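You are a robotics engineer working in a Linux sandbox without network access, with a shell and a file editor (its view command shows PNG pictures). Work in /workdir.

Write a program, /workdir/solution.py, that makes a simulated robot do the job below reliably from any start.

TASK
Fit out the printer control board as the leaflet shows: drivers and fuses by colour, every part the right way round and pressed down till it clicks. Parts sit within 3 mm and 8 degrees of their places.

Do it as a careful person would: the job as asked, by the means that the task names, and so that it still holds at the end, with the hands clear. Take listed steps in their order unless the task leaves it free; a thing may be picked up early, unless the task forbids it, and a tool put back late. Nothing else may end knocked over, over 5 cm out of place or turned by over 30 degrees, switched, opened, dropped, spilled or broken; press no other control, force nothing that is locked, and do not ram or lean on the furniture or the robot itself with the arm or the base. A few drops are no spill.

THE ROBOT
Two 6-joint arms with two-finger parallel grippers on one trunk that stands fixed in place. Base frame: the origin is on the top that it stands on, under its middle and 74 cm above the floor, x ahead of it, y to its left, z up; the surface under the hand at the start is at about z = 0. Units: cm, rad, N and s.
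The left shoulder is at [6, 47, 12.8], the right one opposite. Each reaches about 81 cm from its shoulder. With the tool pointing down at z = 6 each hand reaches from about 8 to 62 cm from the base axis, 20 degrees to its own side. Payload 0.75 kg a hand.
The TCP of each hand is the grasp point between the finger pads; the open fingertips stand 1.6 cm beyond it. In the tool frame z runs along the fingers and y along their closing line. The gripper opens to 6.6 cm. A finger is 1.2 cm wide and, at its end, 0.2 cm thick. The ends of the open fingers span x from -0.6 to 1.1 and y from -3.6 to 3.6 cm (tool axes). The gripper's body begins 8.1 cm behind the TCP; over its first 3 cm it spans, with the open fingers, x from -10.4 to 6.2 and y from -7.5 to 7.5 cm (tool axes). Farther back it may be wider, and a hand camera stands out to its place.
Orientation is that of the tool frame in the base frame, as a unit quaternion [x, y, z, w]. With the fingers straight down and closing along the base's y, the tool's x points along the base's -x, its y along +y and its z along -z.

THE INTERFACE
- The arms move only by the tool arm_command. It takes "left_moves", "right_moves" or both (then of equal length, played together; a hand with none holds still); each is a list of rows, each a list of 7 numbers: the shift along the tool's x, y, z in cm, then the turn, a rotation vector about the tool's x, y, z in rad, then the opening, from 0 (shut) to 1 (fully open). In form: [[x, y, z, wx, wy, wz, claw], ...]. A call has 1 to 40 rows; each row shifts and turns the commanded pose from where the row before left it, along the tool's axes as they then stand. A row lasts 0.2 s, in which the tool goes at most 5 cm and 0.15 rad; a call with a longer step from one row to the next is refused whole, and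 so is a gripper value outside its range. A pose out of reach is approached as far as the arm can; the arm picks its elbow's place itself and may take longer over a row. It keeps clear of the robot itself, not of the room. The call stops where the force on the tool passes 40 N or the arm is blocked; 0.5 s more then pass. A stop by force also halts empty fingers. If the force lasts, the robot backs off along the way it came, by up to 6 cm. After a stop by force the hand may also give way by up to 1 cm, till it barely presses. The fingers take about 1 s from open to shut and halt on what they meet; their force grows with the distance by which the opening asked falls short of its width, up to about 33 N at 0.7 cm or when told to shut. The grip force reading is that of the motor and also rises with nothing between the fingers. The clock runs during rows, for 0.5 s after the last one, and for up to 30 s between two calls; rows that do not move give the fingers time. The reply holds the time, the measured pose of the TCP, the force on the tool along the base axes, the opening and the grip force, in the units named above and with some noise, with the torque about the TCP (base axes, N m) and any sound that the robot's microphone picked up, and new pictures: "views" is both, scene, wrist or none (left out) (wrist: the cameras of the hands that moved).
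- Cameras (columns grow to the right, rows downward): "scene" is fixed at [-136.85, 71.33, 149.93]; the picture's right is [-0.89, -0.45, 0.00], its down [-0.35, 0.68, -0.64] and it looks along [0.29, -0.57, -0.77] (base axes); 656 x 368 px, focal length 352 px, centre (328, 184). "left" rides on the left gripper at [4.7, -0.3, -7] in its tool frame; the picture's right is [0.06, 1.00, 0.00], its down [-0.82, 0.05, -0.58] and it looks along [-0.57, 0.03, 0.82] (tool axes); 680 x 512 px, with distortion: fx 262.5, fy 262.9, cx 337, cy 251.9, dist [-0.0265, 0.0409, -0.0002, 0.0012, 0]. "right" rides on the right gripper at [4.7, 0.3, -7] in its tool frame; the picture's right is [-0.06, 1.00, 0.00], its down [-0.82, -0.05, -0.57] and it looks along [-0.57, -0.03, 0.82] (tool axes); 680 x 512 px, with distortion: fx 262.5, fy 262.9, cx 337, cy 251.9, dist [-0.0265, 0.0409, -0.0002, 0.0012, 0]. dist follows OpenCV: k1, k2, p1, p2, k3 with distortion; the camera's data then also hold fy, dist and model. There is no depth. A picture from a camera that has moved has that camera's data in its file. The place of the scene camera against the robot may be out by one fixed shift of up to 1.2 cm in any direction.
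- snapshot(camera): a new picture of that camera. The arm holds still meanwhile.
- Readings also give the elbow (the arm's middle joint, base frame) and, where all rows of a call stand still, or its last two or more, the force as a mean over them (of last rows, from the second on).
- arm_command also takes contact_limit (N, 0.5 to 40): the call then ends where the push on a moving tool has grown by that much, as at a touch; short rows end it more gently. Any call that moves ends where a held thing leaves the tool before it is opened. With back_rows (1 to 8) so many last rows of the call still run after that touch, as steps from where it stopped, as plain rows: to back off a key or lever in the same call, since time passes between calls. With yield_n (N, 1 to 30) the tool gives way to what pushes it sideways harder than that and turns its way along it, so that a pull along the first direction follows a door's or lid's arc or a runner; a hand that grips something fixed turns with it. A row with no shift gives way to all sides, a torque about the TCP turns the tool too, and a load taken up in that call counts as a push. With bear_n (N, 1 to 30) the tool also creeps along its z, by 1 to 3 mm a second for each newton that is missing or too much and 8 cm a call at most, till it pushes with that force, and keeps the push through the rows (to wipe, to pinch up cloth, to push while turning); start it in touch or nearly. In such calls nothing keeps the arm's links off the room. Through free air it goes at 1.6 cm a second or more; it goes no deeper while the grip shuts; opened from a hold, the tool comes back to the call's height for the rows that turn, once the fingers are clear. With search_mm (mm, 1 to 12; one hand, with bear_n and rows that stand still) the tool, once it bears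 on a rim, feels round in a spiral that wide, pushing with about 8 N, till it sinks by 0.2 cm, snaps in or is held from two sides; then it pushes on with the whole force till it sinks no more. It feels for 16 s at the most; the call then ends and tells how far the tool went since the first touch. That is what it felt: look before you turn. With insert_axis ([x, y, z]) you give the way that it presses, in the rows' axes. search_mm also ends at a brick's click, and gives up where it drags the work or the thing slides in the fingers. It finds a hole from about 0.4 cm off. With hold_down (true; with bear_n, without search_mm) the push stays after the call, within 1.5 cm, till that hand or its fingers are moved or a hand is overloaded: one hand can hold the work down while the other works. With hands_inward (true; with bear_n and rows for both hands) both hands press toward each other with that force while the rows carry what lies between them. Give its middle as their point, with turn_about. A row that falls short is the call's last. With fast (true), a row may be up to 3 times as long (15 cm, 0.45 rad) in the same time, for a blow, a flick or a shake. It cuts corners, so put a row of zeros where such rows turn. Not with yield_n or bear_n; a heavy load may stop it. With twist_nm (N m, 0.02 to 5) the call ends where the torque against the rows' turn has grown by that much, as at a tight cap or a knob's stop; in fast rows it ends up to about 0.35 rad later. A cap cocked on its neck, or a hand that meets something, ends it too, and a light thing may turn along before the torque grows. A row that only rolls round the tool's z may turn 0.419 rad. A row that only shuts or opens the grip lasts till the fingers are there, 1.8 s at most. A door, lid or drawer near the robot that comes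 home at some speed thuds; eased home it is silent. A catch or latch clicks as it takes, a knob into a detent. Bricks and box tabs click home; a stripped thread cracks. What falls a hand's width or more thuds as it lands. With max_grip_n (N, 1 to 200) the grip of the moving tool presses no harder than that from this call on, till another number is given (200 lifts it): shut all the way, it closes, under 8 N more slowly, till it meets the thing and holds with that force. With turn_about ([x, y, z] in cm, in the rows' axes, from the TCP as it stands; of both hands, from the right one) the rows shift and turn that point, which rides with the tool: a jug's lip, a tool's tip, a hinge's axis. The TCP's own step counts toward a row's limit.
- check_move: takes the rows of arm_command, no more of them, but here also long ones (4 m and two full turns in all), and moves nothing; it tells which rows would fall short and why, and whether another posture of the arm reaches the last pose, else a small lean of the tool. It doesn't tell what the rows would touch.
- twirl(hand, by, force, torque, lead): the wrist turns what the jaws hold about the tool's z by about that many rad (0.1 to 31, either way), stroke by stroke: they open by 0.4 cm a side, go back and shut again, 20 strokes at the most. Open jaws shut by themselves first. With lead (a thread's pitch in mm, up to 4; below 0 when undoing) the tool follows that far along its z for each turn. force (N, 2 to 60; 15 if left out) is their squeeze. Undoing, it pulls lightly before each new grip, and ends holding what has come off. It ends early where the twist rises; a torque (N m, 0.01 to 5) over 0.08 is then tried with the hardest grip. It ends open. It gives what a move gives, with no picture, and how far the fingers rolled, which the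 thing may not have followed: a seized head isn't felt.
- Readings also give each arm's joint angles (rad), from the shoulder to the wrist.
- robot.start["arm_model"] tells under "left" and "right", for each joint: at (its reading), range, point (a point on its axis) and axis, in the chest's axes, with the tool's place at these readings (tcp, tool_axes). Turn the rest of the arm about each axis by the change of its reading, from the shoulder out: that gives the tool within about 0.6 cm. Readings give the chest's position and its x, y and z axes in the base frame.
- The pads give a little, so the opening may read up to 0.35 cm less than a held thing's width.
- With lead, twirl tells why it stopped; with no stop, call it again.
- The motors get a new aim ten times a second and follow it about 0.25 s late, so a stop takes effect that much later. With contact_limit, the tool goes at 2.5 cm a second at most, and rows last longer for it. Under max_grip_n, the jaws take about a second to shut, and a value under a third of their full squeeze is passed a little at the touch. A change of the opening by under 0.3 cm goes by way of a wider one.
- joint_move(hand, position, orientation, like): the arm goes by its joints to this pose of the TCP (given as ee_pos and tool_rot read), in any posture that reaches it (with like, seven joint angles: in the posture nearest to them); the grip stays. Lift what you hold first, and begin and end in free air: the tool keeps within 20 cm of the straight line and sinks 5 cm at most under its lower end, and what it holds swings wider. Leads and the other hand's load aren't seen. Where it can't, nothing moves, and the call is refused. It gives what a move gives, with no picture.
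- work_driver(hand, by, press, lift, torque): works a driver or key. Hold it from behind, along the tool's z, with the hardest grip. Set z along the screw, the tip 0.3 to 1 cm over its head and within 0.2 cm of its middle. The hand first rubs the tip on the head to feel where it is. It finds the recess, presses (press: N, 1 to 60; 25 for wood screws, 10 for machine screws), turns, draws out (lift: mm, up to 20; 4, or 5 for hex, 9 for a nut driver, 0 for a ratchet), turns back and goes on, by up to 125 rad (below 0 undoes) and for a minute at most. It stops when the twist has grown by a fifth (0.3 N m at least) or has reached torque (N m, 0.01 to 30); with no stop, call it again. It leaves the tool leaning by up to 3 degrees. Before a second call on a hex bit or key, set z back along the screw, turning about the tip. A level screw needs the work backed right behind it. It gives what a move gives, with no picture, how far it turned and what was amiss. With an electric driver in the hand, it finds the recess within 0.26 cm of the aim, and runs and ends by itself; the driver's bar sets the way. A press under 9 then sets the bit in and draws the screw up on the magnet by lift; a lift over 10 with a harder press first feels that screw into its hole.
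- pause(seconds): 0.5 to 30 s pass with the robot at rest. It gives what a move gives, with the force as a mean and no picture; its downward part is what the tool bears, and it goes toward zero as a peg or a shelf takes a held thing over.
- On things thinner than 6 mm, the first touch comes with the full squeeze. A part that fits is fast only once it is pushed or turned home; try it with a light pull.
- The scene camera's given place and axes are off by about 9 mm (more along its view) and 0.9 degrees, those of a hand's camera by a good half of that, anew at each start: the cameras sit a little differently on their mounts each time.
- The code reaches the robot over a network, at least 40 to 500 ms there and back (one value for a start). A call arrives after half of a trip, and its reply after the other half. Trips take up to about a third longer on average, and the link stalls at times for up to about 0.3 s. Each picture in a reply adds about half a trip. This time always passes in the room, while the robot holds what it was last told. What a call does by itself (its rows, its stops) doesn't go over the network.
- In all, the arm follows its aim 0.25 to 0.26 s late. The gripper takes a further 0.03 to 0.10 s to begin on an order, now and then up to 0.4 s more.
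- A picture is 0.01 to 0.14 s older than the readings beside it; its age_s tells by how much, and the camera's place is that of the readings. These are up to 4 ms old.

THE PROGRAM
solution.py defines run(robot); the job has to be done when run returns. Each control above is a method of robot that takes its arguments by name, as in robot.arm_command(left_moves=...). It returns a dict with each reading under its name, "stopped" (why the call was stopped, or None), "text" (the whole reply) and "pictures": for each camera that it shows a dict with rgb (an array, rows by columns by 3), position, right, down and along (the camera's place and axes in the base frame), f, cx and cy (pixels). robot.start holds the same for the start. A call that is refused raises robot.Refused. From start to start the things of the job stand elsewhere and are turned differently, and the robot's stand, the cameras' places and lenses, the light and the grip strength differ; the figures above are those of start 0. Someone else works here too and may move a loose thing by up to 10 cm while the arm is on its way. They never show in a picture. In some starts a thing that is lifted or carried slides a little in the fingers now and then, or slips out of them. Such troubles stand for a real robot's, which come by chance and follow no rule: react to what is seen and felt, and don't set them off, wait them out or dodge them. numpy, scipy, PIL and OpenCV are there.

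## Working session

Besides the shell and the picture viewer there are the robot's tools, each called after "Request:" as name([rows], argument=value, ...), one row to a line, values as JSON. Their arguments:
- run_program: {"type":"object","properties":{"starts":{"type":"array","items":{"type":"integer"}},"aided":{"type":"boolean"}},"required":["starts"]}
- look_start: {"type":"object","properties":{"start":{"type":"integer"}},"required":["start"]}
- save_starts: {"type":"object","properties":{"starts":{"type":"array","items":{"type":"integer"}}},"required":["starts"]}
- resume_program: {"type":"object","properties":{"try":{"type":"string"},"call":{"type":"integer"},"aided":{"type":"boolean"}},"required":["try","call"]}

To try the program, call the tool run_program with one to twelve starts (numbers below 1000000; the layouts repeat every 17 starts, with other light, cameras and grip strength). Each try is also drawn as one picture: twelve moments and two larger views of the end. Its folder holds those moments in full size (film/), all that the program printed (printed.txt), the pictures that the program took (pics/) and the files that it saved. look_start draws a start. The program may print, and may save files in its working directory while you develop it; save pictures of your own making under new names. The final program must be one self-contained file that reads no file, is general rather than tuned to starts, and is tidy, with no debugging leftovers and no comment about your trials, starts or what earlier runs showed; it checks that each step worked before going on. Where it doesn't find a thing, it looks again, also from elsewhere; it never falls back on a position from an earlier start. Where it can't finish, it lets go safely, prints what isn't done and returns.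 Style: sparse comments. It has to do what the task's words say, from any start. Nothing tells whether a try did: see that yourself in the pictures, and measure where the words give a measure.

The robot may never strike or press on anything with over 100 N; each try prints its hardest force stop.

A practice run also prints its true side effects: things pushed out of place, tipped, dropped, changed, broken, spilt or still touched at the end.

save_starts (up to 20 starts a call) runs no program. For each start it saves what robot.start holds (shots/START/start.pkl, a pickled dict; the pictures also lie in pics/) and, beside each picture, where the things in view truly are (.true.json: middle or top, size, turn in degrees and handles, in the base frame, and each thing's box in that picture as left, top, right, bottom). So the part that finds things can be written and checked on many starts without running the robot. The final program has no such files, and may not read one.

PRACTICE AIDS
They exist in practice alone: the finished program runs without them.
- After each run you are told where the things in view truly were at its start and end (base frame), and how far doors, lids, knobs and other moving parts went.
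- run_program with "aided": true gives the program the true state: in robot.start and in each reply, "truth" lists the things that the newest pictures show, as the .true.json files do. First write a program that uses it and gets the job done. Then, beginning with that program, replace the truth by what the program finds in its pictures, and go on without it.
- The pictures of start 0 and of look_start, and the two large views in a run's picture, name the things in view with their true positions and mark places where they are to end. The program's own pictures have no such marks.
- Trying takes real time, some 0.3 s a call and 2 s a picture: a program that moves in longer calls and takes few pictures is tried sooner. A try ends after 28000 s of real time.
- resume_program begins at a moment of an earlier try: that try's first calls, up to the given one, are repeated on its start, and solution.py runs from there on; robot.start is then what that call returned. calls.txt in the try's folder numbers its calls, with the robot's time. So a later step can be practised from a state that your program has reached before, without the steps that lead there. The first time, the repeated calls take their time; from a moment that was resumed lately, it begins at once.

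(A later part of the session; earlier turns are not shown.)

```bash
cd /workdir; cat src/g_scene.py
```

```text
from f_space import *

# ---------------------------------------------------------------- recognising a part

SPAN = 1.3
SUPPORTS = np.array([0, 0.65, PCB, PCB + 0.7])
UPS = sorted((np.array(up) / norm(up) for up in itertools.product((0, 1, -1), repeat=3) if any(up)), key=np.count_nonzero)


def surprise(squares):
    return np.log1p(np.minimum(squares, 3000) / 120)


class Crop(View):
    """The piece of a picture round a point, with the colour and the depth of what is known to lie there."""

    def __init__(self, view, point, radius, resolution, space):
        spot = carry(inv(view.camera), point)
        pixels = view.focal[0] / max(spot[2], 1)
        scale, half = min(1, resolution / pixels), int(min(radius * pixels * norm(view.rays(view.project(spot))), 250))
        corner = view.project(spot).astype(int) - half
        rgb, clear = (view.patch(image, *corner, *corner + 2 * half) for image in (view.rgb, view.clear))
        self.width = self.height = max(int(2 * half * scale), 1)
        scale, size = self.width / (2 * half), (self.width, self.height)
        self.rgb, self.clear = (cv2.resize(image, size, interpolation=cv2.INTER_AREA) for image in (rgb, clear))
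        self.focal, self.centre = view.focal * scale, (view.centre - corner + 0.5) * scale - 0.5
        self.camera, self.blur, self.pixels = view.camera, max(view.blur * scale, 0.55), pixels * scale
        rays = self.rays((np.indices((56, 56))[::-1].reshape(2, -1).T + 0.5) * self.width / 56 - 0.5)
        self.known, depth = (each.reshape(56, 56) for each in space.cast(self.camera[:3, 3], rays @ self.camera[:3, :3].T))
        self.depth = cv2.resize(np.where(self.known == "mat", np.inf, depth), size, interpolation=cv2.INTER_NEAREST_EXACT)


class Patch(Crop):
    """A crop that tells how much better a part's colours explain each pixel than the known things do."""

    def __init__(self, view, kind, point, resolution, space):
        super().__init__(view, point, norm(kind.shape.size) / 2 + SPAN, resolution, space)
        size = self.clear.shape
        self.strange = np.full(size, surprise(np.inf), np.float32)
        for colour in np.unique(self.known):
            mask = (self.known == colour).astype(np.uint8)
            inner, outer = (cv2.resize(each, size) > 0 for each in (mask, grow(mask, 2)))
            miss = self.miss("steel" if colour == "mirror" else colour) + 0.8
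            if colour in ("mat", "tray", "lacquer") and self.clear[inner].any():
                ground = nearest_shade(np.median(self.rgb[inner & (self.clear > 0)], 0)[None, None], COLOURS[colour])[0, 0]
                light = np.clip(self.rgb @ ground / (ground @ ground), 0.62, 1.15)
                miss = surprise(((self.rgb - light[..., None] * ground) ** 2).sum(2))
            self.strange[outer] = np.minimum(self.strange, miss)[outer]
        self.gains = {colour: self.clear * (self.strange - 0.3 - self.miss(colour)) for colour in set(kind.shape.colours)}
        self.gains["mirror"] = 0 * self.strange
        own = kind.telling if kind.colour == "black" else [kind.colour]
        likely = np.maximum(np.max([self.gains[colour] for colour in own], 0) - 0.5, 0)
        self.agreeing = {colour: self.miss(colour) < np.clip(self.strange - 0.6, 0.7, 1.6) for colour in kind.telling}
        self.likely = cv2.morphologyEx(likely, cv2.MORPH_OPEN, np.ones((2 * int(0.5 + self.blur) + 1,) * 2))
        self.foreign, self.halo = 1 - np.minimum(likely / 1.5, 1), 0.5 if kind.colour == "black" else 0.9

    def miss(self, colour):
        return surprise(((self.rgb - nearest_shade(self.rgb, COLOURS[colour])) ** 2).sum(2))

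    def scores(self, shape, T, places):
        """How well a shape's colours fit, turned as in T, with its middle at each of some places."""
        T = inv(self.camera) @ T
        middle, pixels = self.project(carry(T, shape.middle)), self.project(carry(T, shape.corners))
        window = np.r_[pixels.min(0), pixels.max(0) + 2].astype(int)
        groups, total = shape.group[shape.draw(self, T, window, 2)], 0 * self.strange
        for colour, gain in self.gains.items():
            mask = np.array([0] + [c == colour != "mirror" for c in shape.colours], np.float32)[groups]
            if mask.sum() > 12:
                mask = cv2.resize(mask, None, fx=0.5, fy=0.5, interpolation=cv2.INTER_AREA)
                total = total + cv2.filter2D(gain, -1, mask, anchor=np.rint(middle - window[:2]).astype(int).tolist(),
                                             borderType=cv2.BORDER_CONSTANT)
        return map_coordinates(total, self.project(carry(inv(self.camera), places)).T[::-1], order=1) * self.worth(T)

    def worth(self, T):
        """The area that a pixel stands for."""
        return T[2, 3] ** 3 / norm(T[:3, 3]) / self.focal.prod()


def merit(match):
    """For a drawn part: how much better it explains its pixels than the known things do, its area, how much of its
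    telling colours shows, how much of them should, and how rough the match is."""
    (x0, y0, x1, y1), view, colours = match.window, match.view, np.array(match.shape.colours)
    near, cover = (match.pixels[0] + y0, match.pixels[1] + x0), match.cover[match.pixels][:, 1:]
    allowed = nearest_shade(match.paints[None], [COLOURS[colour] for colour in colours])[0]
    miss = surprise(((match.residual + cover @ (match.paints - allowed)) ** 2).sum(1))
    # Metal mirrors any colour, so it only has to stand out from what lies behind it.
    backdrops = [match.behind[match.pixels], *match.paints[(colours != "metal") & (cover.max(0) > 0.9)]]
    contrast = surprise(np.min([((view.rgb[near] - backdrop) ** 2).sum(1) for backdrop in backdrops], 0))
    glint = np.maximum(view.strange[near], contrast) + 0.7 * np.minimum(contrast, 1.5) - 1.9
    metal = np.clip(4 * cover @ (colours == "metal") - 0.5, 0, 1)
    plain = np.minimum(cover @ np.where(colours == "mirror", 0.45, 3), 1) * (1 - metal)
    beyond = np.ones_like(view.clear)
    beyond[y0:y1, x0:x1] = match.cover[..., 0] > 0.9
    beside = beyond & (cv2.distanceTransform(beyond, cv2.DIST_L2, 3) < view.halo * view.pixels)
    score = plain @ (view.strange[near] - miss) + metal @ glint - (view.likely * beside).sum()
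    agreeing = np.concatenate([mask[near][cover @ (colours == colour) > 0.85] for colour, mask in view.agreeing.items()])
    return np.array([score, cover.sum(), agreeing.sum(), agreeing.size, plain @ miss]) * view.worth(match.T)


def judge(patches, kind, T, matches=None):
    matches = matches or [Match(patch, kind.shape, inv(patch.camera) @ T) for patch in patches]
    score, area, agreeing, telling, rough = sum((merit(match) for match in matches if match.seen > 0.2), np.zeros(5))
    return SimpleNamespace(kind=kind, pose=T, middle=carry(T, kind.shape.middle), score=score / len(patches),
                           fit=score / (area + 0.5), agreement=agreeing / (telling + 0.1), rough=rough / (area + 0.1))


def resting(shape, T):
    """The pose flat on the nearest support that T stands for, or None if T is clearly tilted."""
    up = max(UPS[:6], key=lambda up: T[2, :3] @ up)
    if T[2, :3] @ up < np.cos(8 * DEG):
        return None
    R = rot(np.cross(T[:3, :3] @ up, Z)) @ T[:3, :3]
    T = frame(carry(T, shape.middle) - R @ shape.middle, R)
    drops = np.array([0, 0.6, 0.78, PCB]) - carry(T, shape.corners)[:, 2].min()
    return raised(T, min(drops, key=abs) * (abs(drops).min() < 0.25))


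def lying(up, yaw):
    """The turn that brings a direction of a part to the top."""
    return rot(yaw * Z) @ rot(np.arccos(up[2]) * X) @ rot(np.arctan2(*up[:2]) * Z)


def guesses(patches, kind, point, turns):
    """For each turn the best pose on a coarse grid round a point, the likeliest first."""
    shape, steps, options = kind.shape, np.arange(-SPAN, SPAN, 0.12), []
    grid = np.array(list(itertools.product(point[0] + steps, point[1] + steps, SUPPORTS)))
    for R in turns:
        places = grid - ((shape.vertices - shape.middle) @ R[2]).min() * Z
        scores = sum(patch.scores(shape, frame(point - R @ shape.middle, R), places) for patch in patches)
        options.append((scores.max() * (1 if abs(R[2]).max() > 0.99 else 0.93),
                        frame(places[scores.argmax()] - R @ shape.middle, R)))
    return [T for _, T in sorted(options, key=lambda option: -option[0])]


def distinct(kind, poses, count):
    kept = []
    for T in poses:
        if len(kept) < count and all(kind.turn_between(T, other) > 0.6 for other in kept):
            kept.append(T)
    return kept


def adjust(patches, kind, T, doubt, guess=None, **options):
    T, _, matches = refine([(patch, kind.shape) for patch in patches], T, inv(doubt), guess, **options)
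    return judge(patches, kind, T, matches)


def recognise(views, kind, point, space, close, slots, hints=()):
    """The pose near a point in which a part explains some pictures best."""
    def fitted(T, shifts=(0.4, 0.4, 0.25), turns=0.3, rounds=7):
        doubt = doubt_about(carry(T, kind.shape.middle), T, np.eye(3), shifts, turns)
        return adjust(patches, kind, T, doubt, rounds=rounds, slack=0.08 if close else 0.15)

    def worth(found):
        lowest = carry(found.pose, kind.shape.vertices)[:, 2].min()
        odd = 0.04 * (resting(kind.shape, found.pose) is None) + 0.5 * max(-0.25 - lowest, lowest - 3, 0)
        expected = any(kind.turn_between(found.pose, T) < 0.2 and norm((found.pose - T)[:3, 3]) < 0.6 for T in slots)
        return found.score - odd * abs(found.score) + 0.7 * expected

    def ranked(found):
        return sorted(found, key=worth, reverse=True)

    patches = [Patch(view, kind, point, 11, space) for view in views]
    turns = [lying(up, yaw * DEG) for up in UPS[:26 if close else 6] for yaw in range(0, 360, 20)
             if len(kind.turns) == 1 or (*up[:2], yaw < 180) > (0, 0, False)]
    starts = distinct(kind, guesses(patches, kind, point, turns), 8 if close else 3)
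    found = ranked([*map(fitted, starts), *(fitted(T, turns=0.05) for T in (*slots, *hints))])
    if not close:
        return found[0]
    others = ranked(judge(patches, kind, found[0].pose @ turn) for turn in kind.lookalikes)
    found = ranked([*found, *map(fitted, distinct(kind, [each.pose for each in others], 7))])
    patches = [Patch(view, kind, found[0].middle, 40, space) for view in views]
    found = ranked(fitted(T, rounds=10) for T in distinct(kind, [each.pose for each in found], 3))
    found = ranked([*found, *(fitted(found[0].pose @ frame(R=rot(turn * Z))) for turn in (0, np.pi))])
    flat = resting(kind.shape, found[0].pose)
    best = found[0] if flat is None else fitted(flat, (0.4, 0.4, 0.06), (0.008, 0.008, 0.2))
    rivals = [worth(each) for each in found if kind.turn_between(each.pose, best.pose) > 0.4]
    best.lead = worth(found[0]) - max(rivals, default=0)
    return best


# ---------------------------------------------------------------- the table from above

CELL = 0.25
GRID = np.dstack(np.meshgrid(np.arange(-6, 64, CELL), np.arange(-58, 42, CELL)))


def cell_of(points):
    return (points[..., :2] - GRID[0, 0]) / CELL


def tinted(rgb, red, blue, dark, light):
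    tint = np.log((rgb[..., ::2] + 1) / (rgb[..., 1:2] + 1))
    return (abs(tint - (red, blue)) < 0.065).all(2) & (dark < rgb[..., 1]) & (rgb[..., 1] < light)


class Chart:
    """Pictures laid over each other at some height, the nearer ones counting more."""

    def __init__(self, views, height):
        self.layers = []
        for view in views:
            points = carry(inv(view.camera), np.dstack([GRID, np.zeros(GRID.shape[:2]) + height]))
            pixels = view.project(points).astype(np.float32)
            weight = cv2.remap(view.clear, pixels, None, cv2.INTER_NEAREST) * (points[..., 2] > 1)
            self.layers.append((cv2.remap(smooth(view.rgb, 0.7), pixels, None, cv2.INTER_LINEAR),
                                (weight * (view.camera[2, 3] / norm(points, axis=2)) ** 4).astype(np.float32)))
        self.weight = sum(weight for _, weight in self.layers)

    def share(self, test, *values):
        return sum(test(rgb, *values) * weight for rgb, weight in self.layers) / (self.weight + 0.01)

    def holders(self):
        """The poses of the grey trays that show in full, by their number."""
        grey = (smooth(self.share(tinted, -0.02, 0.11, 30, 140), 1) > 0.45).astype(np.uint8)
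        found, light = {}, self.share(lambda rgb: np.minimum(rgb[..., 1], 110))
        for contour in cv2.findContours(grey, cv2.RETR_EXTERNAL, cv2.CHAIN_APPROX_NONE)[0]:
            middle, size, angle = cv2.minAreaRect(contour)
            if abs(min(size) * CELL - 10.8) < 1.5 and abs(max(size) * CELL - 15.6) < 1.5:
                def misses(x):
                    local = (GRID[0, 0] + contour[:, 0] * CELL - x[:2]) @ rot(x[2] * Z)[:2, :2]
                    return (abs(local) - x[3:] / 2).max(1)

                yaw = ((angle + 90 * (size[0] > size[1])) % 180 - 180) * DEG
                x = least_squares(misses, [*GRID[0, 0] + np.multiply(middle, CELL), yaw, 10.8, 15.6], loss="cauchy", f_scale=0.15).x
                poses = [(number, on_table(*x[:2], x[2] + turn)) for number in (0, 1) for turn in (0, np.pi)]
                found.update([min(poses, key=lambda pose: light[footprint(HOLDERS[pose[0]].placed(pose[1])[1:], 0)].mean())])
        return found

    def leaflets(self):
        """Boxes for the white sheets that lean back behind the work."""
        white = smooth(self.share(tinted, 0, 0, 110, 400), 1) > 0.5
        count, labels = cv2.connectedComponents((white & (GRID[..., 0] > 40)).astype(np.uint8))
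        boxes = []
        for mask in (labels == label for label in range(1, count)):
            if mask.sum() * CELL ** 2 > 30:
                front = GRID[mask.any(1), mask[mask.any(1)].argmax(1)]
                slope, offset = siegelslopes(front[:, 0], front[:, 1])
                ends = front[abs(front[:, 0] - slope * front[:, 1] - offset) < 0.8, 1] * np.hypot(1, slope)
                T = on_table(offset, 0, -np.arctan(slope)) @ frame(R=rot(27 * DEG * Y))
                boxes.append((T, (0, ends.min() - 0.5, 0), (14, ends.max() + 0.5, 31), "mirror"))
        return boxes

    def clutter(self, known):
        """Boxes for whatever else lies on the mat."""
        other = (self.share(tinted, -0.133, -0.064, 70, 215) < 0.35) & (self.weight > 0.05) & ~footprint(known, 1)
        other = cv2.morphologyEx(other.astype(np.uint8), cv2.MORPH_OPEN, np.ones((3, 3), np.uint8))
        rectangles = map(cv2.minAreaRect, cv2.findContours(other, cv2.RETR_EXTERNAL, cv2.CHAIN_APPROX_SIMPLE)[0])
        return [(on_table(*GRID[0, 0] + np.multiply(middle, CELL), angle * DEG), (-w * CELL / 2, -d * CELL / 2, 0),
                 (w * CELL / 2, d * CELL / 2, 2.6), "mat") for middle, (w, d), angle in rectangles if w * d * CELL ** 2 < 200]

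    def spots(self, colour, known, allowed):
        """The middles of small patches of a colour that no known thing accounts for, the clearest first."""
        if colour == "black":
            share = self.share(tinted, 0, -0.03, 75, 400) + self.share(lambda rgb: rgb.max(2) < 55)
        else:
            share = self.share(likeness, colour)
        twins = ("mirror", "white", "grey", "black") if colour == "black" else (colour,)
        share = share * ~footprint([box for box in known if box[3] in twins and box[2][2] > 1], 0.25)
        strength = smooth(share, 0.5 / CELL) - 1.4 * smooth(share, 1.5 / CELL)
        peaks = (strength == grow(strength, 4)) & (strength > 0.025) & allowed
        return [np.r_[spot, 1.3] for spot in GRID[peaks][np.argsort(-strength[peaks])]]


def footprint(boxes, margin):
    mask = np.zeros(GRID.shape[:2], np.uint8)
    for T, lo, hi, _ in boxes:
        corners = cell_of(carry(T, lo + CORNERS * np.subtract(hi, lo)))
        cv2.fillConvexPoly(mask, cv2.convexHull(np.rint(corners).astype(np.int32)), 1)
    return grow(mask, int(margin / CELL)) > 0


def best_views(views, point, count):
    """The nearest pictures that show what lies round a point."""
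    def shows(view):
        points = carry(inv(view.camera), point + 1.8 * (CORNERS - 0.5))
        return points[:, 2].min() > 3 and map_coordinates(view.clear, view.project(points).T[::-1], order=0).all()

    return sorted(filter(shows, views), key=lambda view: norm(view.camera[:3, 3] - point))[:count]
```

```bash
cd /workdir; cat src/b_models.py; cat dev/hooks.py dev/rep.py dev/build.py dev/replay.py
```

```text
from a_geom import *

# ---------------------------------------------------------------- colours, with the mat scaled to MAT

MAT = np.array([140, 160, 150], np.float32)
# hue and its range in degrees, least and most saturation, least and most brightness
COLOURS = {
    "pink": (342, 7, 0.2, 0.55, 70, 280), "red": (2, 5, 0.33, 1, 45, 270), "orange": (25, 5, 0.55, 1, 70, 280),
    "brown": (26, 6, 0.2, 0.8, 35, 170), "yellow": (51, 5, 0.45, 1, 55, 280), "green": (132, 5, 0.35, 0.8, 55, 230),
    "teal": (180, 5, 0.42, 0.85, 45, 220), "blue": (218, 7, 0.38, 1, 35, 230), "purple": (262, 9, 0.3, 0.75, 45, 220),
    "gold": (42, 10, 0.3, 0.9, 40, 260), "white": (0, 180, 0, 0.08, 75, 290), "metal": (0, 180, 0, 0.14, 45, 290),
    "black": (0, 180, 0, 0.2, 0, 75), "grey": (215, 30, 0.04, 0.22, 20, 135), "hole": (0, 180, 0, 1, 0, 70),
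    "copper": (40, 25, 0, 0.8, 10, 150), "tin": (45, 60, 0, 0.1, 70, 290), "steel": (0, 180, 0, 0.15, 20, 330),
    "mat": (152, 10, 0.1, 0.16, 100, 210), "tray": (211, 12, 0.08, 0.16, 65, 150), "lacquer": (148, 8, 0.1, 0.7, 40, 130),
    "mirror": (0, 180, 0, 1, 0, 290),
}


def nearest_shade(rgb, limits):
    """For rows of pixels, the nearest colours within the limits of a named colour."""
    hue, spread, pale, deep, dark, light = np.array(limits, np.float32).T
    h, s, v = cv2.split(cv2.cvtColor(np.maximum(rgb, 0.01, dtype=np.float32), cv2.COLOR_RGB2HSV))
    off = (h - hue + 180) % 360 - 180
    kept = np.clip(off, -spread, spread)
    saturation = np.clip(s * np.cos((off - kept) * DEG), pale, deep)
    value = np.clip(v * (2 - s) / (2 - saturation), dark, light)
    return cv2.cvtColor(cv2.merge([(hue + kept) % 360, saturation, value]), cv2.COLOR_HSV2RGB)


def likeness(rgb, colour):
    miss = ((rgb - nearest_shade(rgb, COLOURS[colour])) ** 2).sum(2)
    high, low = rgb.max(2), rgb.min(2)
    if COLOURS[colour][2] < 0.1:
        return np.exp(-miss / 72)
    return np.exp(-miss / (2 * (2.5 + 0.06 * (high - low)) ** 2)) * np.clip((high - low - 10) / 12, 0, 1)


# ---------------------------------------------------------------- the board (x right, y back, z from the table)

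PCB = 1.5
DRIVER_X = {"purple": -7.5, "red": -4.2, "yellow": -0.9, "pink": 2.4}
FUSE_X = {"brown": 0.6, "red": 3.1, "blue": 5.6}


def board_socket(x, y, w, d, height, paint, wall=0.18):
    return socket(x, y, w, d, PCB, PCB + height, paint, wall)


SOCKETS = {
    **{f"{colour} driver": Shape([board_socket(x + dx, 3.4, 0.478, 2.255, 0.6, paint, 0.13)
                                  for dx, paint in ((-0.635, "white"), (0.635, colour))])
       for colour, x in DRIVER_X.items()},
    **{f"{colour} fuse": Shape([board_socket(x, -3.8, 0.61, 1.945, 0.66, colour, 0.165)])
       for colour, x in FUSE_X.items()},
    "radio": Shape([board_socket(7.2, 3.6, 1.41, 0.86, 0.6, "yellow")]),
    "wide plug": Shape([board_socket(-7.2, -4, 3.29, 1.18, 0.81, "green")]),
    "narrow plug": Shape([board_socket(-2.8, -4, 1.77, 1.17, 0.81, "green")]),
    "relay": Shape([board_socket(8.4, -3.6, 1.3, 1.8, 0.72, "orange", 0.19)]),
    "stick": Shape([board_socket(-7.6, -0.2, 1.66, 0.87, 1.02, "metal", 0.16)]),
    "card": Shape([board_socket(7.0, 0, 2.88, 0.62, 1.2, "metal", 0.16)]),
}
CHIPS = [Shape([block(-1, -0.3, 1.6, 1.6, PCB, PCB + 0.09, "black")])] + [
    Shape([block(x + dx, -0.85, 0.63, 0.69, PCB, PCB + 0.19, "black") for dx in (0, 1)]) for x in (-4.88, 2.93)]
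CAPACITORS = Shape([block(x + 1.72, 4.5, 0.6, 0.6, PCB, PCB + 0.7, "mirror") for x in DRIVER_X.values()])
FITTINGS = [*SOCKETS.values(), *CHIPS, CAPACITORS]
PLATE = Shape([block(0, 0, 22, 14, 0, 0.7, "mirror"), block(0, 0, 20, 12.4, 0.7, PCB, "lacquer")])

# ---------------------------------------------------------------- the parts, upright on z = 0 with the board's axes


def driver(colour):
    pins = [block(x, y, 0.07, 0.07, 0, 0.59, "gold") for x in (-0.635, 0.635) for y in np.linspace(-0.89, 0.89, 8)]
    heads = [block(x, 0, 0.256, 2.03, 0.59, 0.855, paint + " head") for x, paint in ((-0.635, "white"), (0.635, colour))]
    card = block(0, 0, 1.54, 2.03, 0.855, 0.985, colour) + top_mark(-0.585, 0, 0.37, 2.03, 0.985, "white")
    return pins + heads + [card, block(0, 0, 0.57, 0.57, 0.985, 1.06, "black"),
                           block(0, -0.79, 0.22, 0.22, 0.985, 1.06, "metal")]


def heat_sink():
    fins = [block(0.3 * k, 0, 0.108, 1.36, 0.59, 1.6, "blue" if abs(k) == 3 else "blue fin") for k in range(-3, 4)]
    lips = [block(x, 0, 0.17, 1.36, 0, 0.3, "blue") for x in (-0.87, 0.87)]
    return fins + lips + [block(0, 0, 1.91, 1.36, 0.3, 0.59, "blue base"), top_mark(0, 0, 1.57, 1.36, 0, "mirror")]


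def radio():
    card = block(0, 0, 2.58, 1.57, 0.82, 0.97, "black") + top_mark(0.95, 0, 0.5, 1.3, 0.97, "copper")
    can = block(-0.37, 0, 1.69, 1.28, 0.97, 1.46, "mirror can") + top_mark(-0.37, 0, 1.69, 1.28, 1.46, "tin")
    return [block(0, 0, 1, 0.5, 0, 0.82, "mirror"), card, can]


def fuse(colour):
    body = rounded(0, 0, 0.48, 1.88, 0.63, 1.86, colour, 0.03) + top_mark(0, 0, 0.32, 0.7, 1.86, "mirror")
    return [body] + [block(0, y, 0.08, 0.47, 0, 0.63, "metal") for y in (-0.463, 0.463)]


def plug(poles):
    body = rounded(0, 0, 0.757 * poles, 1.29, 0.8, 2.27, "green", 0.03)
    for x in 0.765 * (np.arange(poles) - (poles - 1) / 2):
        body += top_mark(x, 0.143, 0.43, 0.49, 2.27, "hole") + front_mark(x, 1.52, 0.39, 0.39, -0.655, "metal")
    return [body, block(0, 0, 0.757 * poles - 0.24, 0.74, 0, 0.8, "green foot")]


def relay():
    blades = [block(x, y, 0.08, 0.36, 0, 0.72, "metal") for x in (-0.36, 0.36) for y in (-0.453, 0.453)]
    return blades + [rounded(0, 0, 1.54, 1.99, 0.72, 2.89, "orange", 0.04)]


def stick():
    body = rounded(0, 0, 1.66, 0.81, 1.27, 4.47, "teal", 0.08) + front_mark(0, 3.55, 0.83, 0.83, -0.405, "white")
    return [body, block(0, 0, 1.2, 0.45, 0, 1.27, "metal")]


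def card():
    head = block(0, 0, 2.36, 0.2, 1.2, 3.19, "black") + front_mark(0, 2.29, 2.06, 1.53, -0.1, "white")
    return [head, block(0, 0, 2.36, 0.2, 0, 1.2, "black foot")]


class Kind:
    """A sort of part; `depth` is how far it goes in, and a reversible one may go in either way round."""

    def __init__(self, name, solids, colour, depth, reversible=False):
        self.name, self.shape, self.colour, self.depth = name, Shape(solids), colour, depth
        self.telling = [colour] + {"radio": ["tin"], "card": ["white"]}.get(name, ["white"] * ("driver" in name))
        self.sure = 0.3 if colour == "black" else 0.7
        self.turns = [frame(R=rot(turn * Z)) for turn in (0, np.pi)[:1 + reversible]]
        lo, hi = max(self.shape.boxes, key=lambda box: norm(box[1] - box[0]))
        self.lookalikes = [frame((np.eye(3) - R) @ (lo + hi) / 2, R) for R in Rotation.create_group("O").as_matrix()
                           if abs(abs(R @ (hi - lo)) - (hi - lo)).max() < 0.5]

    def turn_between(self, A, B):
        return np.arccos(np.clip(max(((A @ turn)[:3, :3] * B[:3, :3]).sum() for turn in self.turns) / 2 - 0.5, -1, 1))


KINDS = {kind.name: kind for kind in [
    *(Kind(f"{colour} driver", driver(colour), colour, 0.6) for colour in DRIVER_X),
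    Kind("heat sink", heat_sink(), "blue", 0.3, True),
    Kind("radio", radio(), "black", 0.6),
    *(Kind(f"{colour} fuse", fuse(colour), colour, 0.65, True) for colour in FUSE_X),
    Kind("wide plug", plug(4), "green", 0.8),
    Kind("narrow plug", plug(2), "green", 0.8),
    Kind("relay", relay(), "orange", 0.72, True),
    Kind("stick", stick(), "teal", 1.1),
    Kind("card", card(), "black", 1.2),
]}


def holder(width, slots):
    return Shape([block(0, 0, width, 15.6, 0, 0.6, "tray")] + [socket(*slot, 0.6, 0.6 + h, "grey", 0.2) for *slot, h in slots])


HOLDERS = [
    holder(10.4, [(x + dx, y, 0.68, 2.4, 0.6) for x in (-2.4, 2.4) for dx in (-0.635, 0.635) for y in (-0.4, 5)]
           + [(2.8, -5.6, 1.8, 1, 1.1), (-2.6, -5.6, 2.95, 0.75, 1.2)]),
    holder(11.2, [(x, -5.8, 0.68, 2.05, 0.65) for x in (-3.7, 0, 3.7)]
           + [(-2.6, -0.2, 3.35, 1.25, 0.8), (3.4, -0.2, 1.85, 1.25, 0.8), (-2.8, 5.2, 1.45, 0.95, 0.6),
              (3, 5.2, 1.35, 1.85, 0.72)]),
]
SLOTS = {"driver": [frame((x, y, 0.6)) for x in (-2.4, 2.4) for y in (-0.4, 5)], "stick": [frame((2.8, -5.6, 0.6))],
         "card": [frame((-2.6, -5.6, 0.6))]}
import pickle, time, traceback
np.set_printoptions(precision=2, suppress=True, linewidth=200)
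LOG = []


def note(tag, **data):
    LOG[-1].setdefault("notes", []).append((tag, data))
    return len(LOG) - 1


def pack(reply):
    e = dict(reply)
    e["pictures"] = {k: dict(v, rgb=cv2.imencode('.jpg', np.asarray(v['rgb'])[..., ::-1], [1, 95, cv2.IMWRITE_JPEG_SAMPLING_FACTOR, cv2.IMWRITE_JPEG_SAMPLING_FACTOR_444])[1]) for k, v in reply.get("pictures", {}).items()}
    return e


class Recorder:
    def __init__(self, robot):
        self.robot, self.start, self.Refused = robot, robot.start, robot.Refused
        LOG.append(dict(pack(robot.start), call="start", args={}))

    def __getattr__(self, name):
        def call(**args):
            t = time.time()
            reply = getattr(self.robot, name)(**args)
            LOG.append(dict(pack(reply), call=name, args=args, real=time.time() - t))
            return reply
        return call


def recorded(job):
    def run(robot):
        t, c = time.time(), time.process_time()
        try:
            job(Recorder(robot))
        except Exception:
            print(traceback.format_exc()[-900:])
        finally:
            pickle.dump(LOG, open("log.pkl", "wb"))
            print("calls", len(LOG), "pics", sum(len(e["pictures"]) for e in LOG), "real %.0f cpu %.0f" % (time.time() - t, time.process_time() - c))
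    return run
cv2.setNumThreads(1)
np.set_printoptions(precision=1, suppress=True, linewidth=200)
NAMES={'motor driver':'driver','wide terminal plug':'wide plug','narrow terminal plug':'narrow plug','radio module':'radio','memory stick':'stick','memory card':'card'}
def kind_of(name):
    for a,b in NAMES.items(): name=name.replace(a,b)
    return KINDS.get(name)
OUT=open('out.txt','w')
def fmt(x): return '%.2f'%x if isinstance(x,(float,np.floating)) else '['+' '.join('%.1f'%v for v in x)+']' if isinstance(x,np.ndarray) and x.ndim==1 else str(x)
def say(*a,quiet=False):
    s='%d '%(len(LOG)-1)+' '.join(map(fmt,a)); print(s,file=OUT,flush=True)
    if not quiet: print(s)
def true_of(kind,p):
    for e in LOG[::-1][:12]:
        if e.get('truth'):
            return min([t for t in e['truth'] if kind_of(t['name']) is kind],key=lambda t:norm(t['centre']-p),default=None)
def report(tag,part,found=None,views=(),**k):
    if tag=='stock':
        return say('stock',*['%s %s %.1f;'%(p.kind.name,None if p.pose is None else fmt(p.middle),p.score) for p in part],quiet=True)
    s=[]; plan=k.pop('plan',None)
    if plan: s+=[plan.arm.side,plan.cost,'tip',plan.grasp[:3,3]*10,'dir',plan.grasp[:3,2],'w',plan.width,plan.wide]; k['grasp']=plan.grasp
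    if found:
        t=true_of(part.kind,found.middle); s+=['fit',found.fit,'d',(found.middle-part.middle)*10,'%.0f'%(part.kind.turn_between(found.pose,part.pose)/DEG)]
        if hasattr(found,'lead'): s+=['lead',found.lead,'at',found.middle,'t%.0f'%(np.arccos(found.pose[2,2].clip(-1,1))/DEG)]
        if t: s+=['err',(found.middle-t['centre'])*10,'T%d'%t['tilt'],'y%.0f'%((heading(found.pose)/DEG-t['yaw']+180)%360-180)]
    note(tag,name=part.name,kind=part.kind.name,pose=part.pose,held=part.held,found=found and found.pose,fit=found and found.fit,views=[v.index for v in views],**k)
    say(tag,part.name.replace('heat sink of the','sink'),*s,*[x for a,b in k.items() if a not in('boxes','hints','point','goal','seat','grasp') for x in(a,b)],quiet=True)
def wanted(part): return not WANT or any(w in part.name for w in WANT)
WANT=[]
run=recorded(run)
import sys,glob,re
mods=sorted(glob.glob('/workdir/src/[a-z]_*.py'))
names=[m.split('/')[-1][:-3] for m in mods]
out=[]
for f in mods+sys.argv[1:]:
    s=open(f).read()
    s=re.sub(r'^from (%s|hooks) import \*\n+'%'|'.join(names),'',s,flags=re.M)
    if len(sys.argv)==1: s=re.sub(r'^.*# DEV\n','',s,flags=re.M)
    out.append(s.rstrip('\n'))
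open('/workdir/solution.py','w').write('\n\n\n'.join(out)+'\n')
compile(open('/workdir/solution.py').read(),'s','exec')
from calib import *
from d_arm import *
class Fake:
    def __init__(s,start): s.start=start
def dec(e): return dict(e,pictures={k:dict(p,rgb=img(e,k)) for k,p in e['pictures'].items()})
def arm_views(L,side,tags=('survey',)):
    es=[dec(e) for e in L if e['side']==side and e['tag'] in tags]
    a=Arm(Fake(es[0]),side); vs=[]
    for e in es: a.read(e); v=a.view(); v.e=e; vs.append(v)
    a.learn_camera(vs); return a,vs
def notes(e,tag): return [d for t,d in e.get('notes',[]) if t==tag]
class Run:
    def __init__(s,f):
        s.L=L=load(f); s.arms={k:Arm(Fake(L[0]),k) for k in('left','right')}
        c=[d for e in L for d in notes(e,'calib')][-1]; s.place=c['place']; s.B=on_table(*s.place)
        for k,a in s.arms.items(): a.__dict__.update(c['arms'][k])
    def view(s,i):
        e=dec(s.L[i]); a=s.arms[[k for k in e['pictures'] if k!='scene'][0]]; a.read(e); v=a.view(); v.cam=a.camera(v.joints); v.e=e; v.i=i; return v
    def tagged(s,tag): return [(i,d) for i,e in enumerate(s.L) for d in notes(e,tag)]
def crop(v,p,r=48,size=190,gam=.75):
    x,y=v.project(carry(inv(v.cam),np.array(p,float))).astype(int)
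    return cv2.resize(np.clip(255*(v.patch(v.rgb,x-r,y-r,x+r,y+r)/215)**gam,0,255).astype(np.uint8),(size,size),interpolation=cv2.INTER_CUBIC)
def fitpic(v,shape,T,r=55,scale=2,gain=1.3,more=()):
    x,y=v.project(carry(T,shape.middle)); x=np.clip(x,r,680-r); y=np.clip(y,r,512-r)
    im=np.clip(v.patch(v.rgb,int(x-r),int(y-r),int(x+r),int(y+r))*gain,0,255).astype(np.uint8); im=cv2.resize(im,None,fx=scale,fy=scale,interpolation=cv2.INTER_CUBIC)
    win=(int(x-r),int(y-r),int(x-r)+2*r,int(y-r)+2*r); im=im[:2*r*scale,:2*r*scale]
    for s,t in [(shape,T),*more]:
        g=s.group[s.draw(v,t,win,scale)][:im.shape[0],:im.shape[1]]; e=(g!=np.roll(g,1,0))|(g!=np.roll(g,1,1)); im[e]=(im[e]*.4+np.array([255,0,255])*.6).astype(np.uint8)
    return im
NAMES={'motor driver':'driver','wide terminal plug':'wide plug','narrow terminal plug':'narrow plug','radio module':'radio','memory stick':'stick','memory card':'card'}
def kind_of(name):
    for a,b in NAMES.items(): name=name.replace(a,b)
    return KINDS.get(name)
def survey(n):
    L=load(glob.glob('/workdir/data/00[56]_start%d.pkl'%n)[0]); c=load('/workdir/data/survey_calib.pkl')[n]; vs=[]; arms=[]
    for side in('left','right'):
        es=[dec(e) for e in L if e['side']==side and e['tag']=='survey']; a=Arm(Fake(es[0]),side); a.__dict__.update(c['arms'][side]); arms.append(a)
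        for e in es: a.read(e); v=a.view(); v.cam=v.camera; vs.append(v)
    return arms,vs,c['place'],load('/workdir/data/layouts.pkl')[n%17]
def show(v,kind,T,more=(),size=260):
    c=inv(v.camera); p=carry(c@T,kind.shape.middle); r=int(v.focal[0]*(norm(kind.shape.size)/2+0.9)/p[2]); s=max(1,round(size/2/r))
    a=fitpic(v,kind.shape,c@T,r,s,1.25,[(sh,c@t) for sh,t in more]); x,y=v.project(p); x=np.clip(x,r,680-r); y=np.clip(y,r,512-r)
    b=np.clip(v.patch(v.rgb,int(x-r),int(y-r),int(x+r),int(y+r))*1.25,0,255).astype(np.uint8)
    return [cv2.resize(z,(size,size),interpolation=cv2.INTER_CUBIC) for z in(b,a)]
def truth_at(L,i,kind,p):
    for e in L[i::-1][:40]:
        c=[t for t in e.get('truth') or [] if kind_of(t['name']) is kind]
        if c: return min(c,key=lambda t:norm(t['centre']-p))
```

```bash
cd /workdir; cat src/c_fit.py src/e_board.py
```

```text
from b_models import *

# ---------------------------------------------------------------- matching shapes to pictures

FINE = 4


def smooth(image, sigma):
    return cv2.GaussianBlur(image, (0, 0), sigma, borderType=cv2.BORDER_REPLICATE)


def grow(mask, pixels):
    return cv2.dilate(mask, cv2.getStructuringElement(cv2.MORPH_ELLIPSE, (2 * pixels + 1,) * 2))


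class View:
    """A hand camera's picture without its distortion."""

    foreign = depth = None

    def __init__(self, picture):
        self.focal, self.centre = np.array([picture["f"], picture["fy"]]), np.array([picture["cx"], picture["cy"]])
        K = np.array([[picture["f"], 0, picture["cx"]], [0, picture["fy"], picture["cy"]], [0, 0, 1]])
        raw = np.asarray(picture["rgb"], np.float32)
        self.height, self.width = raw.shape[:2]
        u, v = cv2.initUndistortRectifyMap(K, np.array(picture["dist"], float), None, K, raw.shape[1::-1], cv2.CV_32F)
        self.rgb = np.maximum(cv2.remap(raw, u, v, cv2.INTER_CUBIC, borderMode=cv2.BORDER_REPLICATE), 0)
        self.inside = ((u > 1) & (v > 1) & (u < self.width - 2) & (v < self.height - 2)).astype(np.uint8)
        self.clear = self.inside

    def project(self, points):
        return points[..., :2] / np.maximum(points[..., 2:], 0.5) * self.focal + self.centre

    def rays(self, pixels):
        xy = (np.asarray(pixels, float) - self.centre) / self.focal
        return np.concatenate([xy, np.ones_like(xy[..., :1])], -1)

    def window(self, points, margin):
        if points[:, 2].min() < 2:
            return None
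        pixels = self.project(points)
        x0, y0 = np.maximum(pixels.min(0) - margin, 0).astype(int)
        x1, y1 = np.minimum(pixels.max(0) + margin + 1, (self.width, self.height)).astype(int)
        return (x0, y0, x1, y1) if min(x1 - x0, y1 - y0) > margin + 3 else None

    def patch(self, image, x0, y0, x1, y1):
        """A part of a picture or mask, filled with zeros beyond its edges."""
        shift = np.array([[1, 0, -x0], [0, 1, -y0]], float)
        return cv2.warpAffine(image, shift, (int(x1 - x0), int(y1 - y0)), flags=cv2.INTER_NEAREST)

    def blank(self, mask, points, margin=0):
        hull = cv2.convexHull(np.rint(self.project(points)).astype(np.int32))
        cv2.fillConvexPoly(mask, hull, 0)
        if margin:
            cv2.polylines(mask, [hull], True, 0, 2 * margin)


class Match:
    """A shape drawn at a pose in the camera's frame, in the colours that suit the picture best."""

    def __init__(self, view, shape, T, soften=0.0):
        self.T, self.seen = T, 0.0
        blur = np.hypot(view.blur, soften)
        self.window = view.window(carry(T, shape.corners), int(4 + 3 * blur))
        if self.window is None:
            return
        x0, y0, x1, y1 = self.window
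        h, w, count = y1 - y0, x1 - x0, len(shape.colours) + 1
        usable = view.clear[y0:y1, x0:x1].astype(np.float32)
        if not usable.any():
            return
        faces = shape.draw(view, T, self.window, FINE)
        cells = shape.group[faces].reshape(h, FINE, w, FINE) + count * np.arange(h * w).reshape(h, 1, w, 1)
        cover = np.bincount(cells.ravel(), minlength=h * w * count).astype(np.float32).reshape(h, w, count)
        cover = smooth(cover / FINE ** 2, blur)
        outside = cover[..., 0]
        normals = shape.normals @ T[:3, :3].T
        planes = np.vstack([np.zeros(3), normals / (shape.offsets + normals @ T[:3, 3] - 1e-9)[:, None]])
        self.rays = view.rays(np.dstack(np.meshgrid(np.arange(x0, x1), np.arange(y0, y1))))
        depths = carry(T, shape.corners)[:, 2]
        nearness = grow((planes[faces[FINE // 2::FINE, FINE // 2::FINE]] * self.rays).sum(2).astype(np.float32), 2)
        nearness = np.where(nearness > 0, nearness, cv2.dilate(nearness, np.ones((9, 9), np.uint8)))
        self.nearness = np.clip(nearness, 1 / depths.max(), 1 / depths.min())
        if view.depth is not None:
            usable *= view.depth[y0:y1, x0:x1] * self.nearness > 0.985
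        self.area = ((1 - outside) * usable).sum()
        if self.area < 12:
            return
        self.seen = self.area / (1 - outside).sum()
        image = view.rgb[y0:y1, x0:x1]
        if soften:
            image = smooth(image, soften)
        trust = np.clip(20 * outside - 19, 0, 1) * (usable + 0.01)
        if view.foreign is not None:
            trust = trust * (view.foreign[y0:y1, x0:x1] ** 4 + 1e-4)
        known = np.dstack([image * trust[..., None], trust])
        known = smooth(known, 1.2 * blur + 0.4) + 0.003 * smooth(known, 3 * blur + 2)
        behind = known[..., :3] / (known[..., 3:] + 1e-9)
        self.pixels = near = np.nonzero((outside < 0.995) & (usable > 0))
        A, wanted = cover[near][:, 1:], image[near] - outside[near][:, None] * behind[near]
        shares = A @ shape.alike
        mean = (shares ** 3).T @ image[near] / ((shares ** 3).sum(0)[:, None] + 1e-9)
        tie = 0.1 + 2 * shares.max(0)[:, None] ** 3
        weight = np.ones(len(A), np.float32)
        for _ in range(2):
            weighted = A.T * weight
            self.paints = np.linalg.solve(weighted @ A + tie * np.eye(count - 1), weighted @ wanted + tie * mean)
            self.paints = np.clip(self.paints, 0, 280).astype(np.float32)
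            self.residual = wanted - A @ self.paints
            squares = (self.residual ** 2).sum(1)
            self.noise = np.median(squares) + 30
            weight = 1 / (1 + squares / (6 * self.noise))
        self.view, self.shape, self.cover = view, shape, cover
        self.behind, self.weight, self.usable, self.blur = behind, weight, usable, blur

    def equations(self):
        """Normal equations for a nudge of the pose."""
        near, view, T = self.pixels, self.view, self.T
        layers = np.dstack([self.cover[..., 1:] @ self.paints, self.cover[..., 0]])
        kernel = np.array([[1, -8, 0, 8, -1]], np.float32) / 12
        slopes = [cv2.filter2D(layers, -1, k, borderType=cv2.BORDER_REPLICATE)[near] for k in (kernel, kernel.T)]
        gx, gy = (s[:, :3] + s[:, 3:] * self.behind[near] for s in slopes)
        rays, nearness = self.rays[near], self.nearness[near][:, None]
        gx, gy = gx * view.focal[0] * nearness, gy * view.focal[1] * nearness
        gz = -gx * rays[:, :1] - gy * rays[:, 1:2]
        ax, ay, az = (rays / nearness - T[:3, 3]).T[..., None]
        J = np.stack([gx, gy, gz, ay * gz - az * gy, az * gx - ax * gz, ax * gy - ay * gx]).reshape(6, -1)
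        weighted = J * np.repeat(self.weight, 3) / (self.noise * 12 * self.blur)
        return weighted @ J.T, -weighted @ self.residual.ravel()


def slide(view, shape, T, reach):
    """Seeks a shape's colours near its drawn place: the shift in pixels, its covariance and the fit from 0 to 1."""
    window = view.window(carry(T, shape.corners), 4)
    if window is None:
        return None
    wide = np.array(window) + (-reach, -reach, reach, reach)
    rgb, clear = view.patch(view.rgb, *wide), view.patch(view.clear, *wide).astype(np.float32)
    groups = shape.group[shape.draw(view, T, window, 1)]
    score, seen = np.zeros((2, 2 * reach + 1, 2 * reach + 1), np.float32)
    whole = 0
    for colour in set(shape.colours) - {"mirror", "hole", "gold"}:
        mask = np.array([False] + [c == colour for c in shape.colours], np.uint8)[groups]
        if mask.sum() > 0.1 * np.count_nonzero(groups):
            around = grow(mask, 4) * (groups == 0)
            template = mask - around * min(mask.sum() / (around.sum() + 1), 1.0)
            score += cv2.matchTemplate((likeness(rgb, colour) - 0.4) * clear, template.astype(np.float32), cv2.TM_CCORR)
            whole += mask.sum()
            seen += cv2.matchTemplate(clear, mask.astype(np.float32), cv2.TM_CCORR)
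    best = np.unravel_index(score.argmax(), score.shape)
    if score[best] < 8 or seen[best] < 0.4 * whole:
        return None
    weight = np.maximum(score / score[best] - 0.85, 0).ravel()
    shifts = np.indices(score.shape)[::-1].reshape(2, -1) - reach
    spread = np.cov(shifts, aweights=weight, bias=True) + 0.5 * np.eye(2)
    return shifts @ weight / weight.sum(), spread, score[best] / (seen[best] + 10)


def pull_in(view, shapes, T, prior, reach):
    """Moves a frame so that its shapes lie where their colours are; also tells how many of them agree."""
    points, pixels, scales = [], [], []
    for shape in shapes:
        found = slide(view, shape, T, reach)
        if found and found[2] > 0.2:
            points.append(shape.middle)
            pixels.append(view.project(carry(T, shape.middle)) + found[0])
            scales.append(np.linalg.cholesky(inv(found[1])).T)
    if len(points) < 2:
        return T, 0
    root = np.linalg.cholesky(prior).T

    def misses(step):
        return np.einsum("nij,nj->ni", scales, view.project(carry(nudge(T, step), np.array(points))) - pixels)

    step, weight = np.zeros(6), np.full((len(points), 1), 0.2)
    for width in (6, 4, 3, 2, 1.5, 1, 1):
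        step = least_squares(lambda s: np.r_[(misses(s) * weight).ravel() * 2, root @ s], step, method="lm").x
        weight = (1 + (misses(step) ** 2).sum(1, keepdims=True) / width ** 2) ** -0.75
    return nudge(T, step), int((norm(misses(step), axis=1) < 2).sum())


def refine(pairs, T, prior, guess=None, rounds=10, soften=0.0, slack=1e-3):
    """The pose near T that suits pairs of a picture and a shape best, what they tell about it, and their matches.

    In each pair, the shape may be out of its place by about `slack`."""
    guess = T if guess is None else guess
    shifts = np.zeros((len(pairs), 3))
    prior = block_diag(prior, np.eye(shifts.size) / slack ** 2)
    last, stride = np.zeros(len(prior)), 1.3
    for _ in range(rounds):
        H, g, matches = prior.copy(), prior @ np.r_[gap(guess, T), -shifts.ravel()], []
        for k, (view, shape) in enumerate(pairs):
            match = Match(view, shape, inv(view.camera) @ frame(shifts[k]) @ T, soften)
            if match.seen > 0.2:
                A = np.zeros((6, len(prior)))
                A[:3, :3] = A[3:, 3:6] = A[:3, 6 + 3 * k:9 + 3 * k] = view.camera[:3, :3].T
                normal, slope = match.equations()
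                H, g, matches = H + A.T @ normal @ A, g + A.T @ slope, matches + [match]
        step = np.linalg.solve(H, g)
        size = step @ H @ step
        along = step @ H @ last / np.sqrt(size * (last @ H @ last) + 1e-12)
        stride = min(1.6 * stride, 4) if along > 0.7 else 1.3 if along > -0.3 else 0.8
        T, shifts, last = nudge(T, stride * step[:6]), shifts + stride * step[6:].reshape(-1, 3), step
        if size < 0.7:
            break
    return T, (H - prior)[:6, :6], matches
from d_arm import *

# ---------------------------------------------------------------- the board, which also calibrates the arms


class Board:
    def __init__(self, arms):
        self.arms, self.place, self.sightings = arms, None, []
        self.features = {shape: shape for shape in (*SOCKETS.values(), *CHIPS)}

    @property
    def pose(self):
        return on_table(*self.place)

    @staticmethod
    def seek(view, middle, span, steps):
        """The place on a grid at which the coloured sockets show best, and how well."""
        small = cv2.resize(view.rgb, None, fx=0.5, fy=0.5, interpolation=cv2.INTER_AREA)
        x, y, yaw = (g.ravel() for g in np.meshgrid(*np.linspace(middle - span, middle + span, steps).T))
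        score, maps = 0, {}
        for shape in SOCKETS.values():
            colour, (px, py, _) = shape.colours[-1], shape.boxes[-1].mean(0)
            if colour != "mirror":
                if colour not in maps:
                    spots = likeness(small, colour) * view.clear[::2, ::2]
                    maps[colour] = np.pad(np.sqrt(smooth(spots, 52 / (view.camera[2, 3] - 2))), 1)
                points = np.c_[x + px * np.cos(yaw) - py * np.sin(yaw), y + px * np.sin(yaw) + py * np.cos(yaw), 0 * x + 1.9]
                pixels = np.rint(view.project(carry(inv(view.camera), points)) / 2 + 0.75).astype(int)
                u, v = np.clip(pixels, 0, np.add(small.shape[1::-1], 1)).T
                score = score + maps[colour][v, u]
        best = score.argmax()
        return score[best], np.array([x[best], y[best], yaw[best]])

    def sight(self, view, place, reaches, slack):
        """Fits the board in one picture, starting from a place, and keeps the result if it is sound."""
        T = inv(view.camera) @ on_table(*place)
        prior = np.diag((slack * np.array([1, 1, 1, 0.06, 0.06, 0.06])) ** -2)
        shapes = list(self.features.values())
        for reach in reaches:
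            T, agreeing = pull_in(view, shapes, T, prior, reach)
        if agreeing < 6:
            return None
        T, H, _ = refine([(view, shape) for shape in shapes], view.camera @ T, prior, on_table(*place), rounds=12)
        T, axes = inv(view.camera) @ T, np.kron(np.eye(2), view.camera[:3, :3])
        doubt = inv(axes.T @ H @ axes + 0.01 * prior) + np.diag([0.05] * 3 + [0.002] * 3) ** 2
        self.sightings.append((view.arm, view.joints, T, inv(np.linalg.cholesky(doubt))))
        return T

    def calibrate(self, rounds=3):
        """Finds the board's place and both arms' errors from all sightings; tells how many of them fit."""
        count = len(SPREAD)
        for _ in range(rounds):
            misses, J = np.zeros((len(self.sightings), 6)), np.zeros((len(self.sightings), 6, 3 + 2 * count))
            for k, (arm, joints, T, root) in enumerate(self.sightings):
                def miss(x):
                    return root @ gap(T, inv(arm.camera(joints, x[3:])) @ on_table(*x[:3]))

                own = np.r_[0:3, 3 + count * self.arms.index(arm) + np.arange(count)]
                misses[k], J[k][:, own] = miss(np.r_[self.place, arm.errors]), slopes_of(miss, np.r_[self.place, arm.errors])
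            prior = block_diag(1e-3 * np.eye(3), *(arm.certainty for arm in self.arms))
            pull = prior @ np.concatenate([np.zeros(3), *(arm.errors - arm.guess for arm in self.arms)])
            weight = np.ones(len(J))
            for _ in range(12):
                weighted = J * weight[:, None, None]
                step = -np.linalg.solve(np.einsum("kij,kil->jl", weighted, J) + prior,
                                        np.einsum("kij,ki->j", weighted, misses) + pull)
                weight = 1 / (1 + ((misses + J @ step) ** 2).sum(1) / 25)
            self.place = self.place + step[:3]
            for arm, change in zip(self.arms, step[3:].reshape(2, -1)):
                arm.errors = arm.errors + change
        self.weight = weight
        return min(sum(w > 0.35 for w, sighting in zip(weight, self.sightings) if sighting[0] is arm) for arm in self.arms)

    def locate(self, views):
        found = [self.seek(view, np.array([28, -5, -90 * DEG]), np.array([13, 14, 40 * DEG]), 48) for view in views]
        self.place = np.median([place for _, place in sorted(found, key=lambda f: -f[0])[:3]], 0)

    def measure(self, views):
        for rough in (True, False):
            self.sightings = []
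            for view in views:
                if rough:
                    score, place = self.seek(view, self.place, np.array([4.5, 4.5, 11 * DEG]), 34)
                    if score > 2:
                        self.sight(view, place, (30, 15, 6), 1.0)
                else:
                    self.sight(view, self.place, (10, 5), 0.3)
            fitting = self.calibrate()
            for view in views:
                view.camera = view.arm.camera(view.joints)
        return fitting
```

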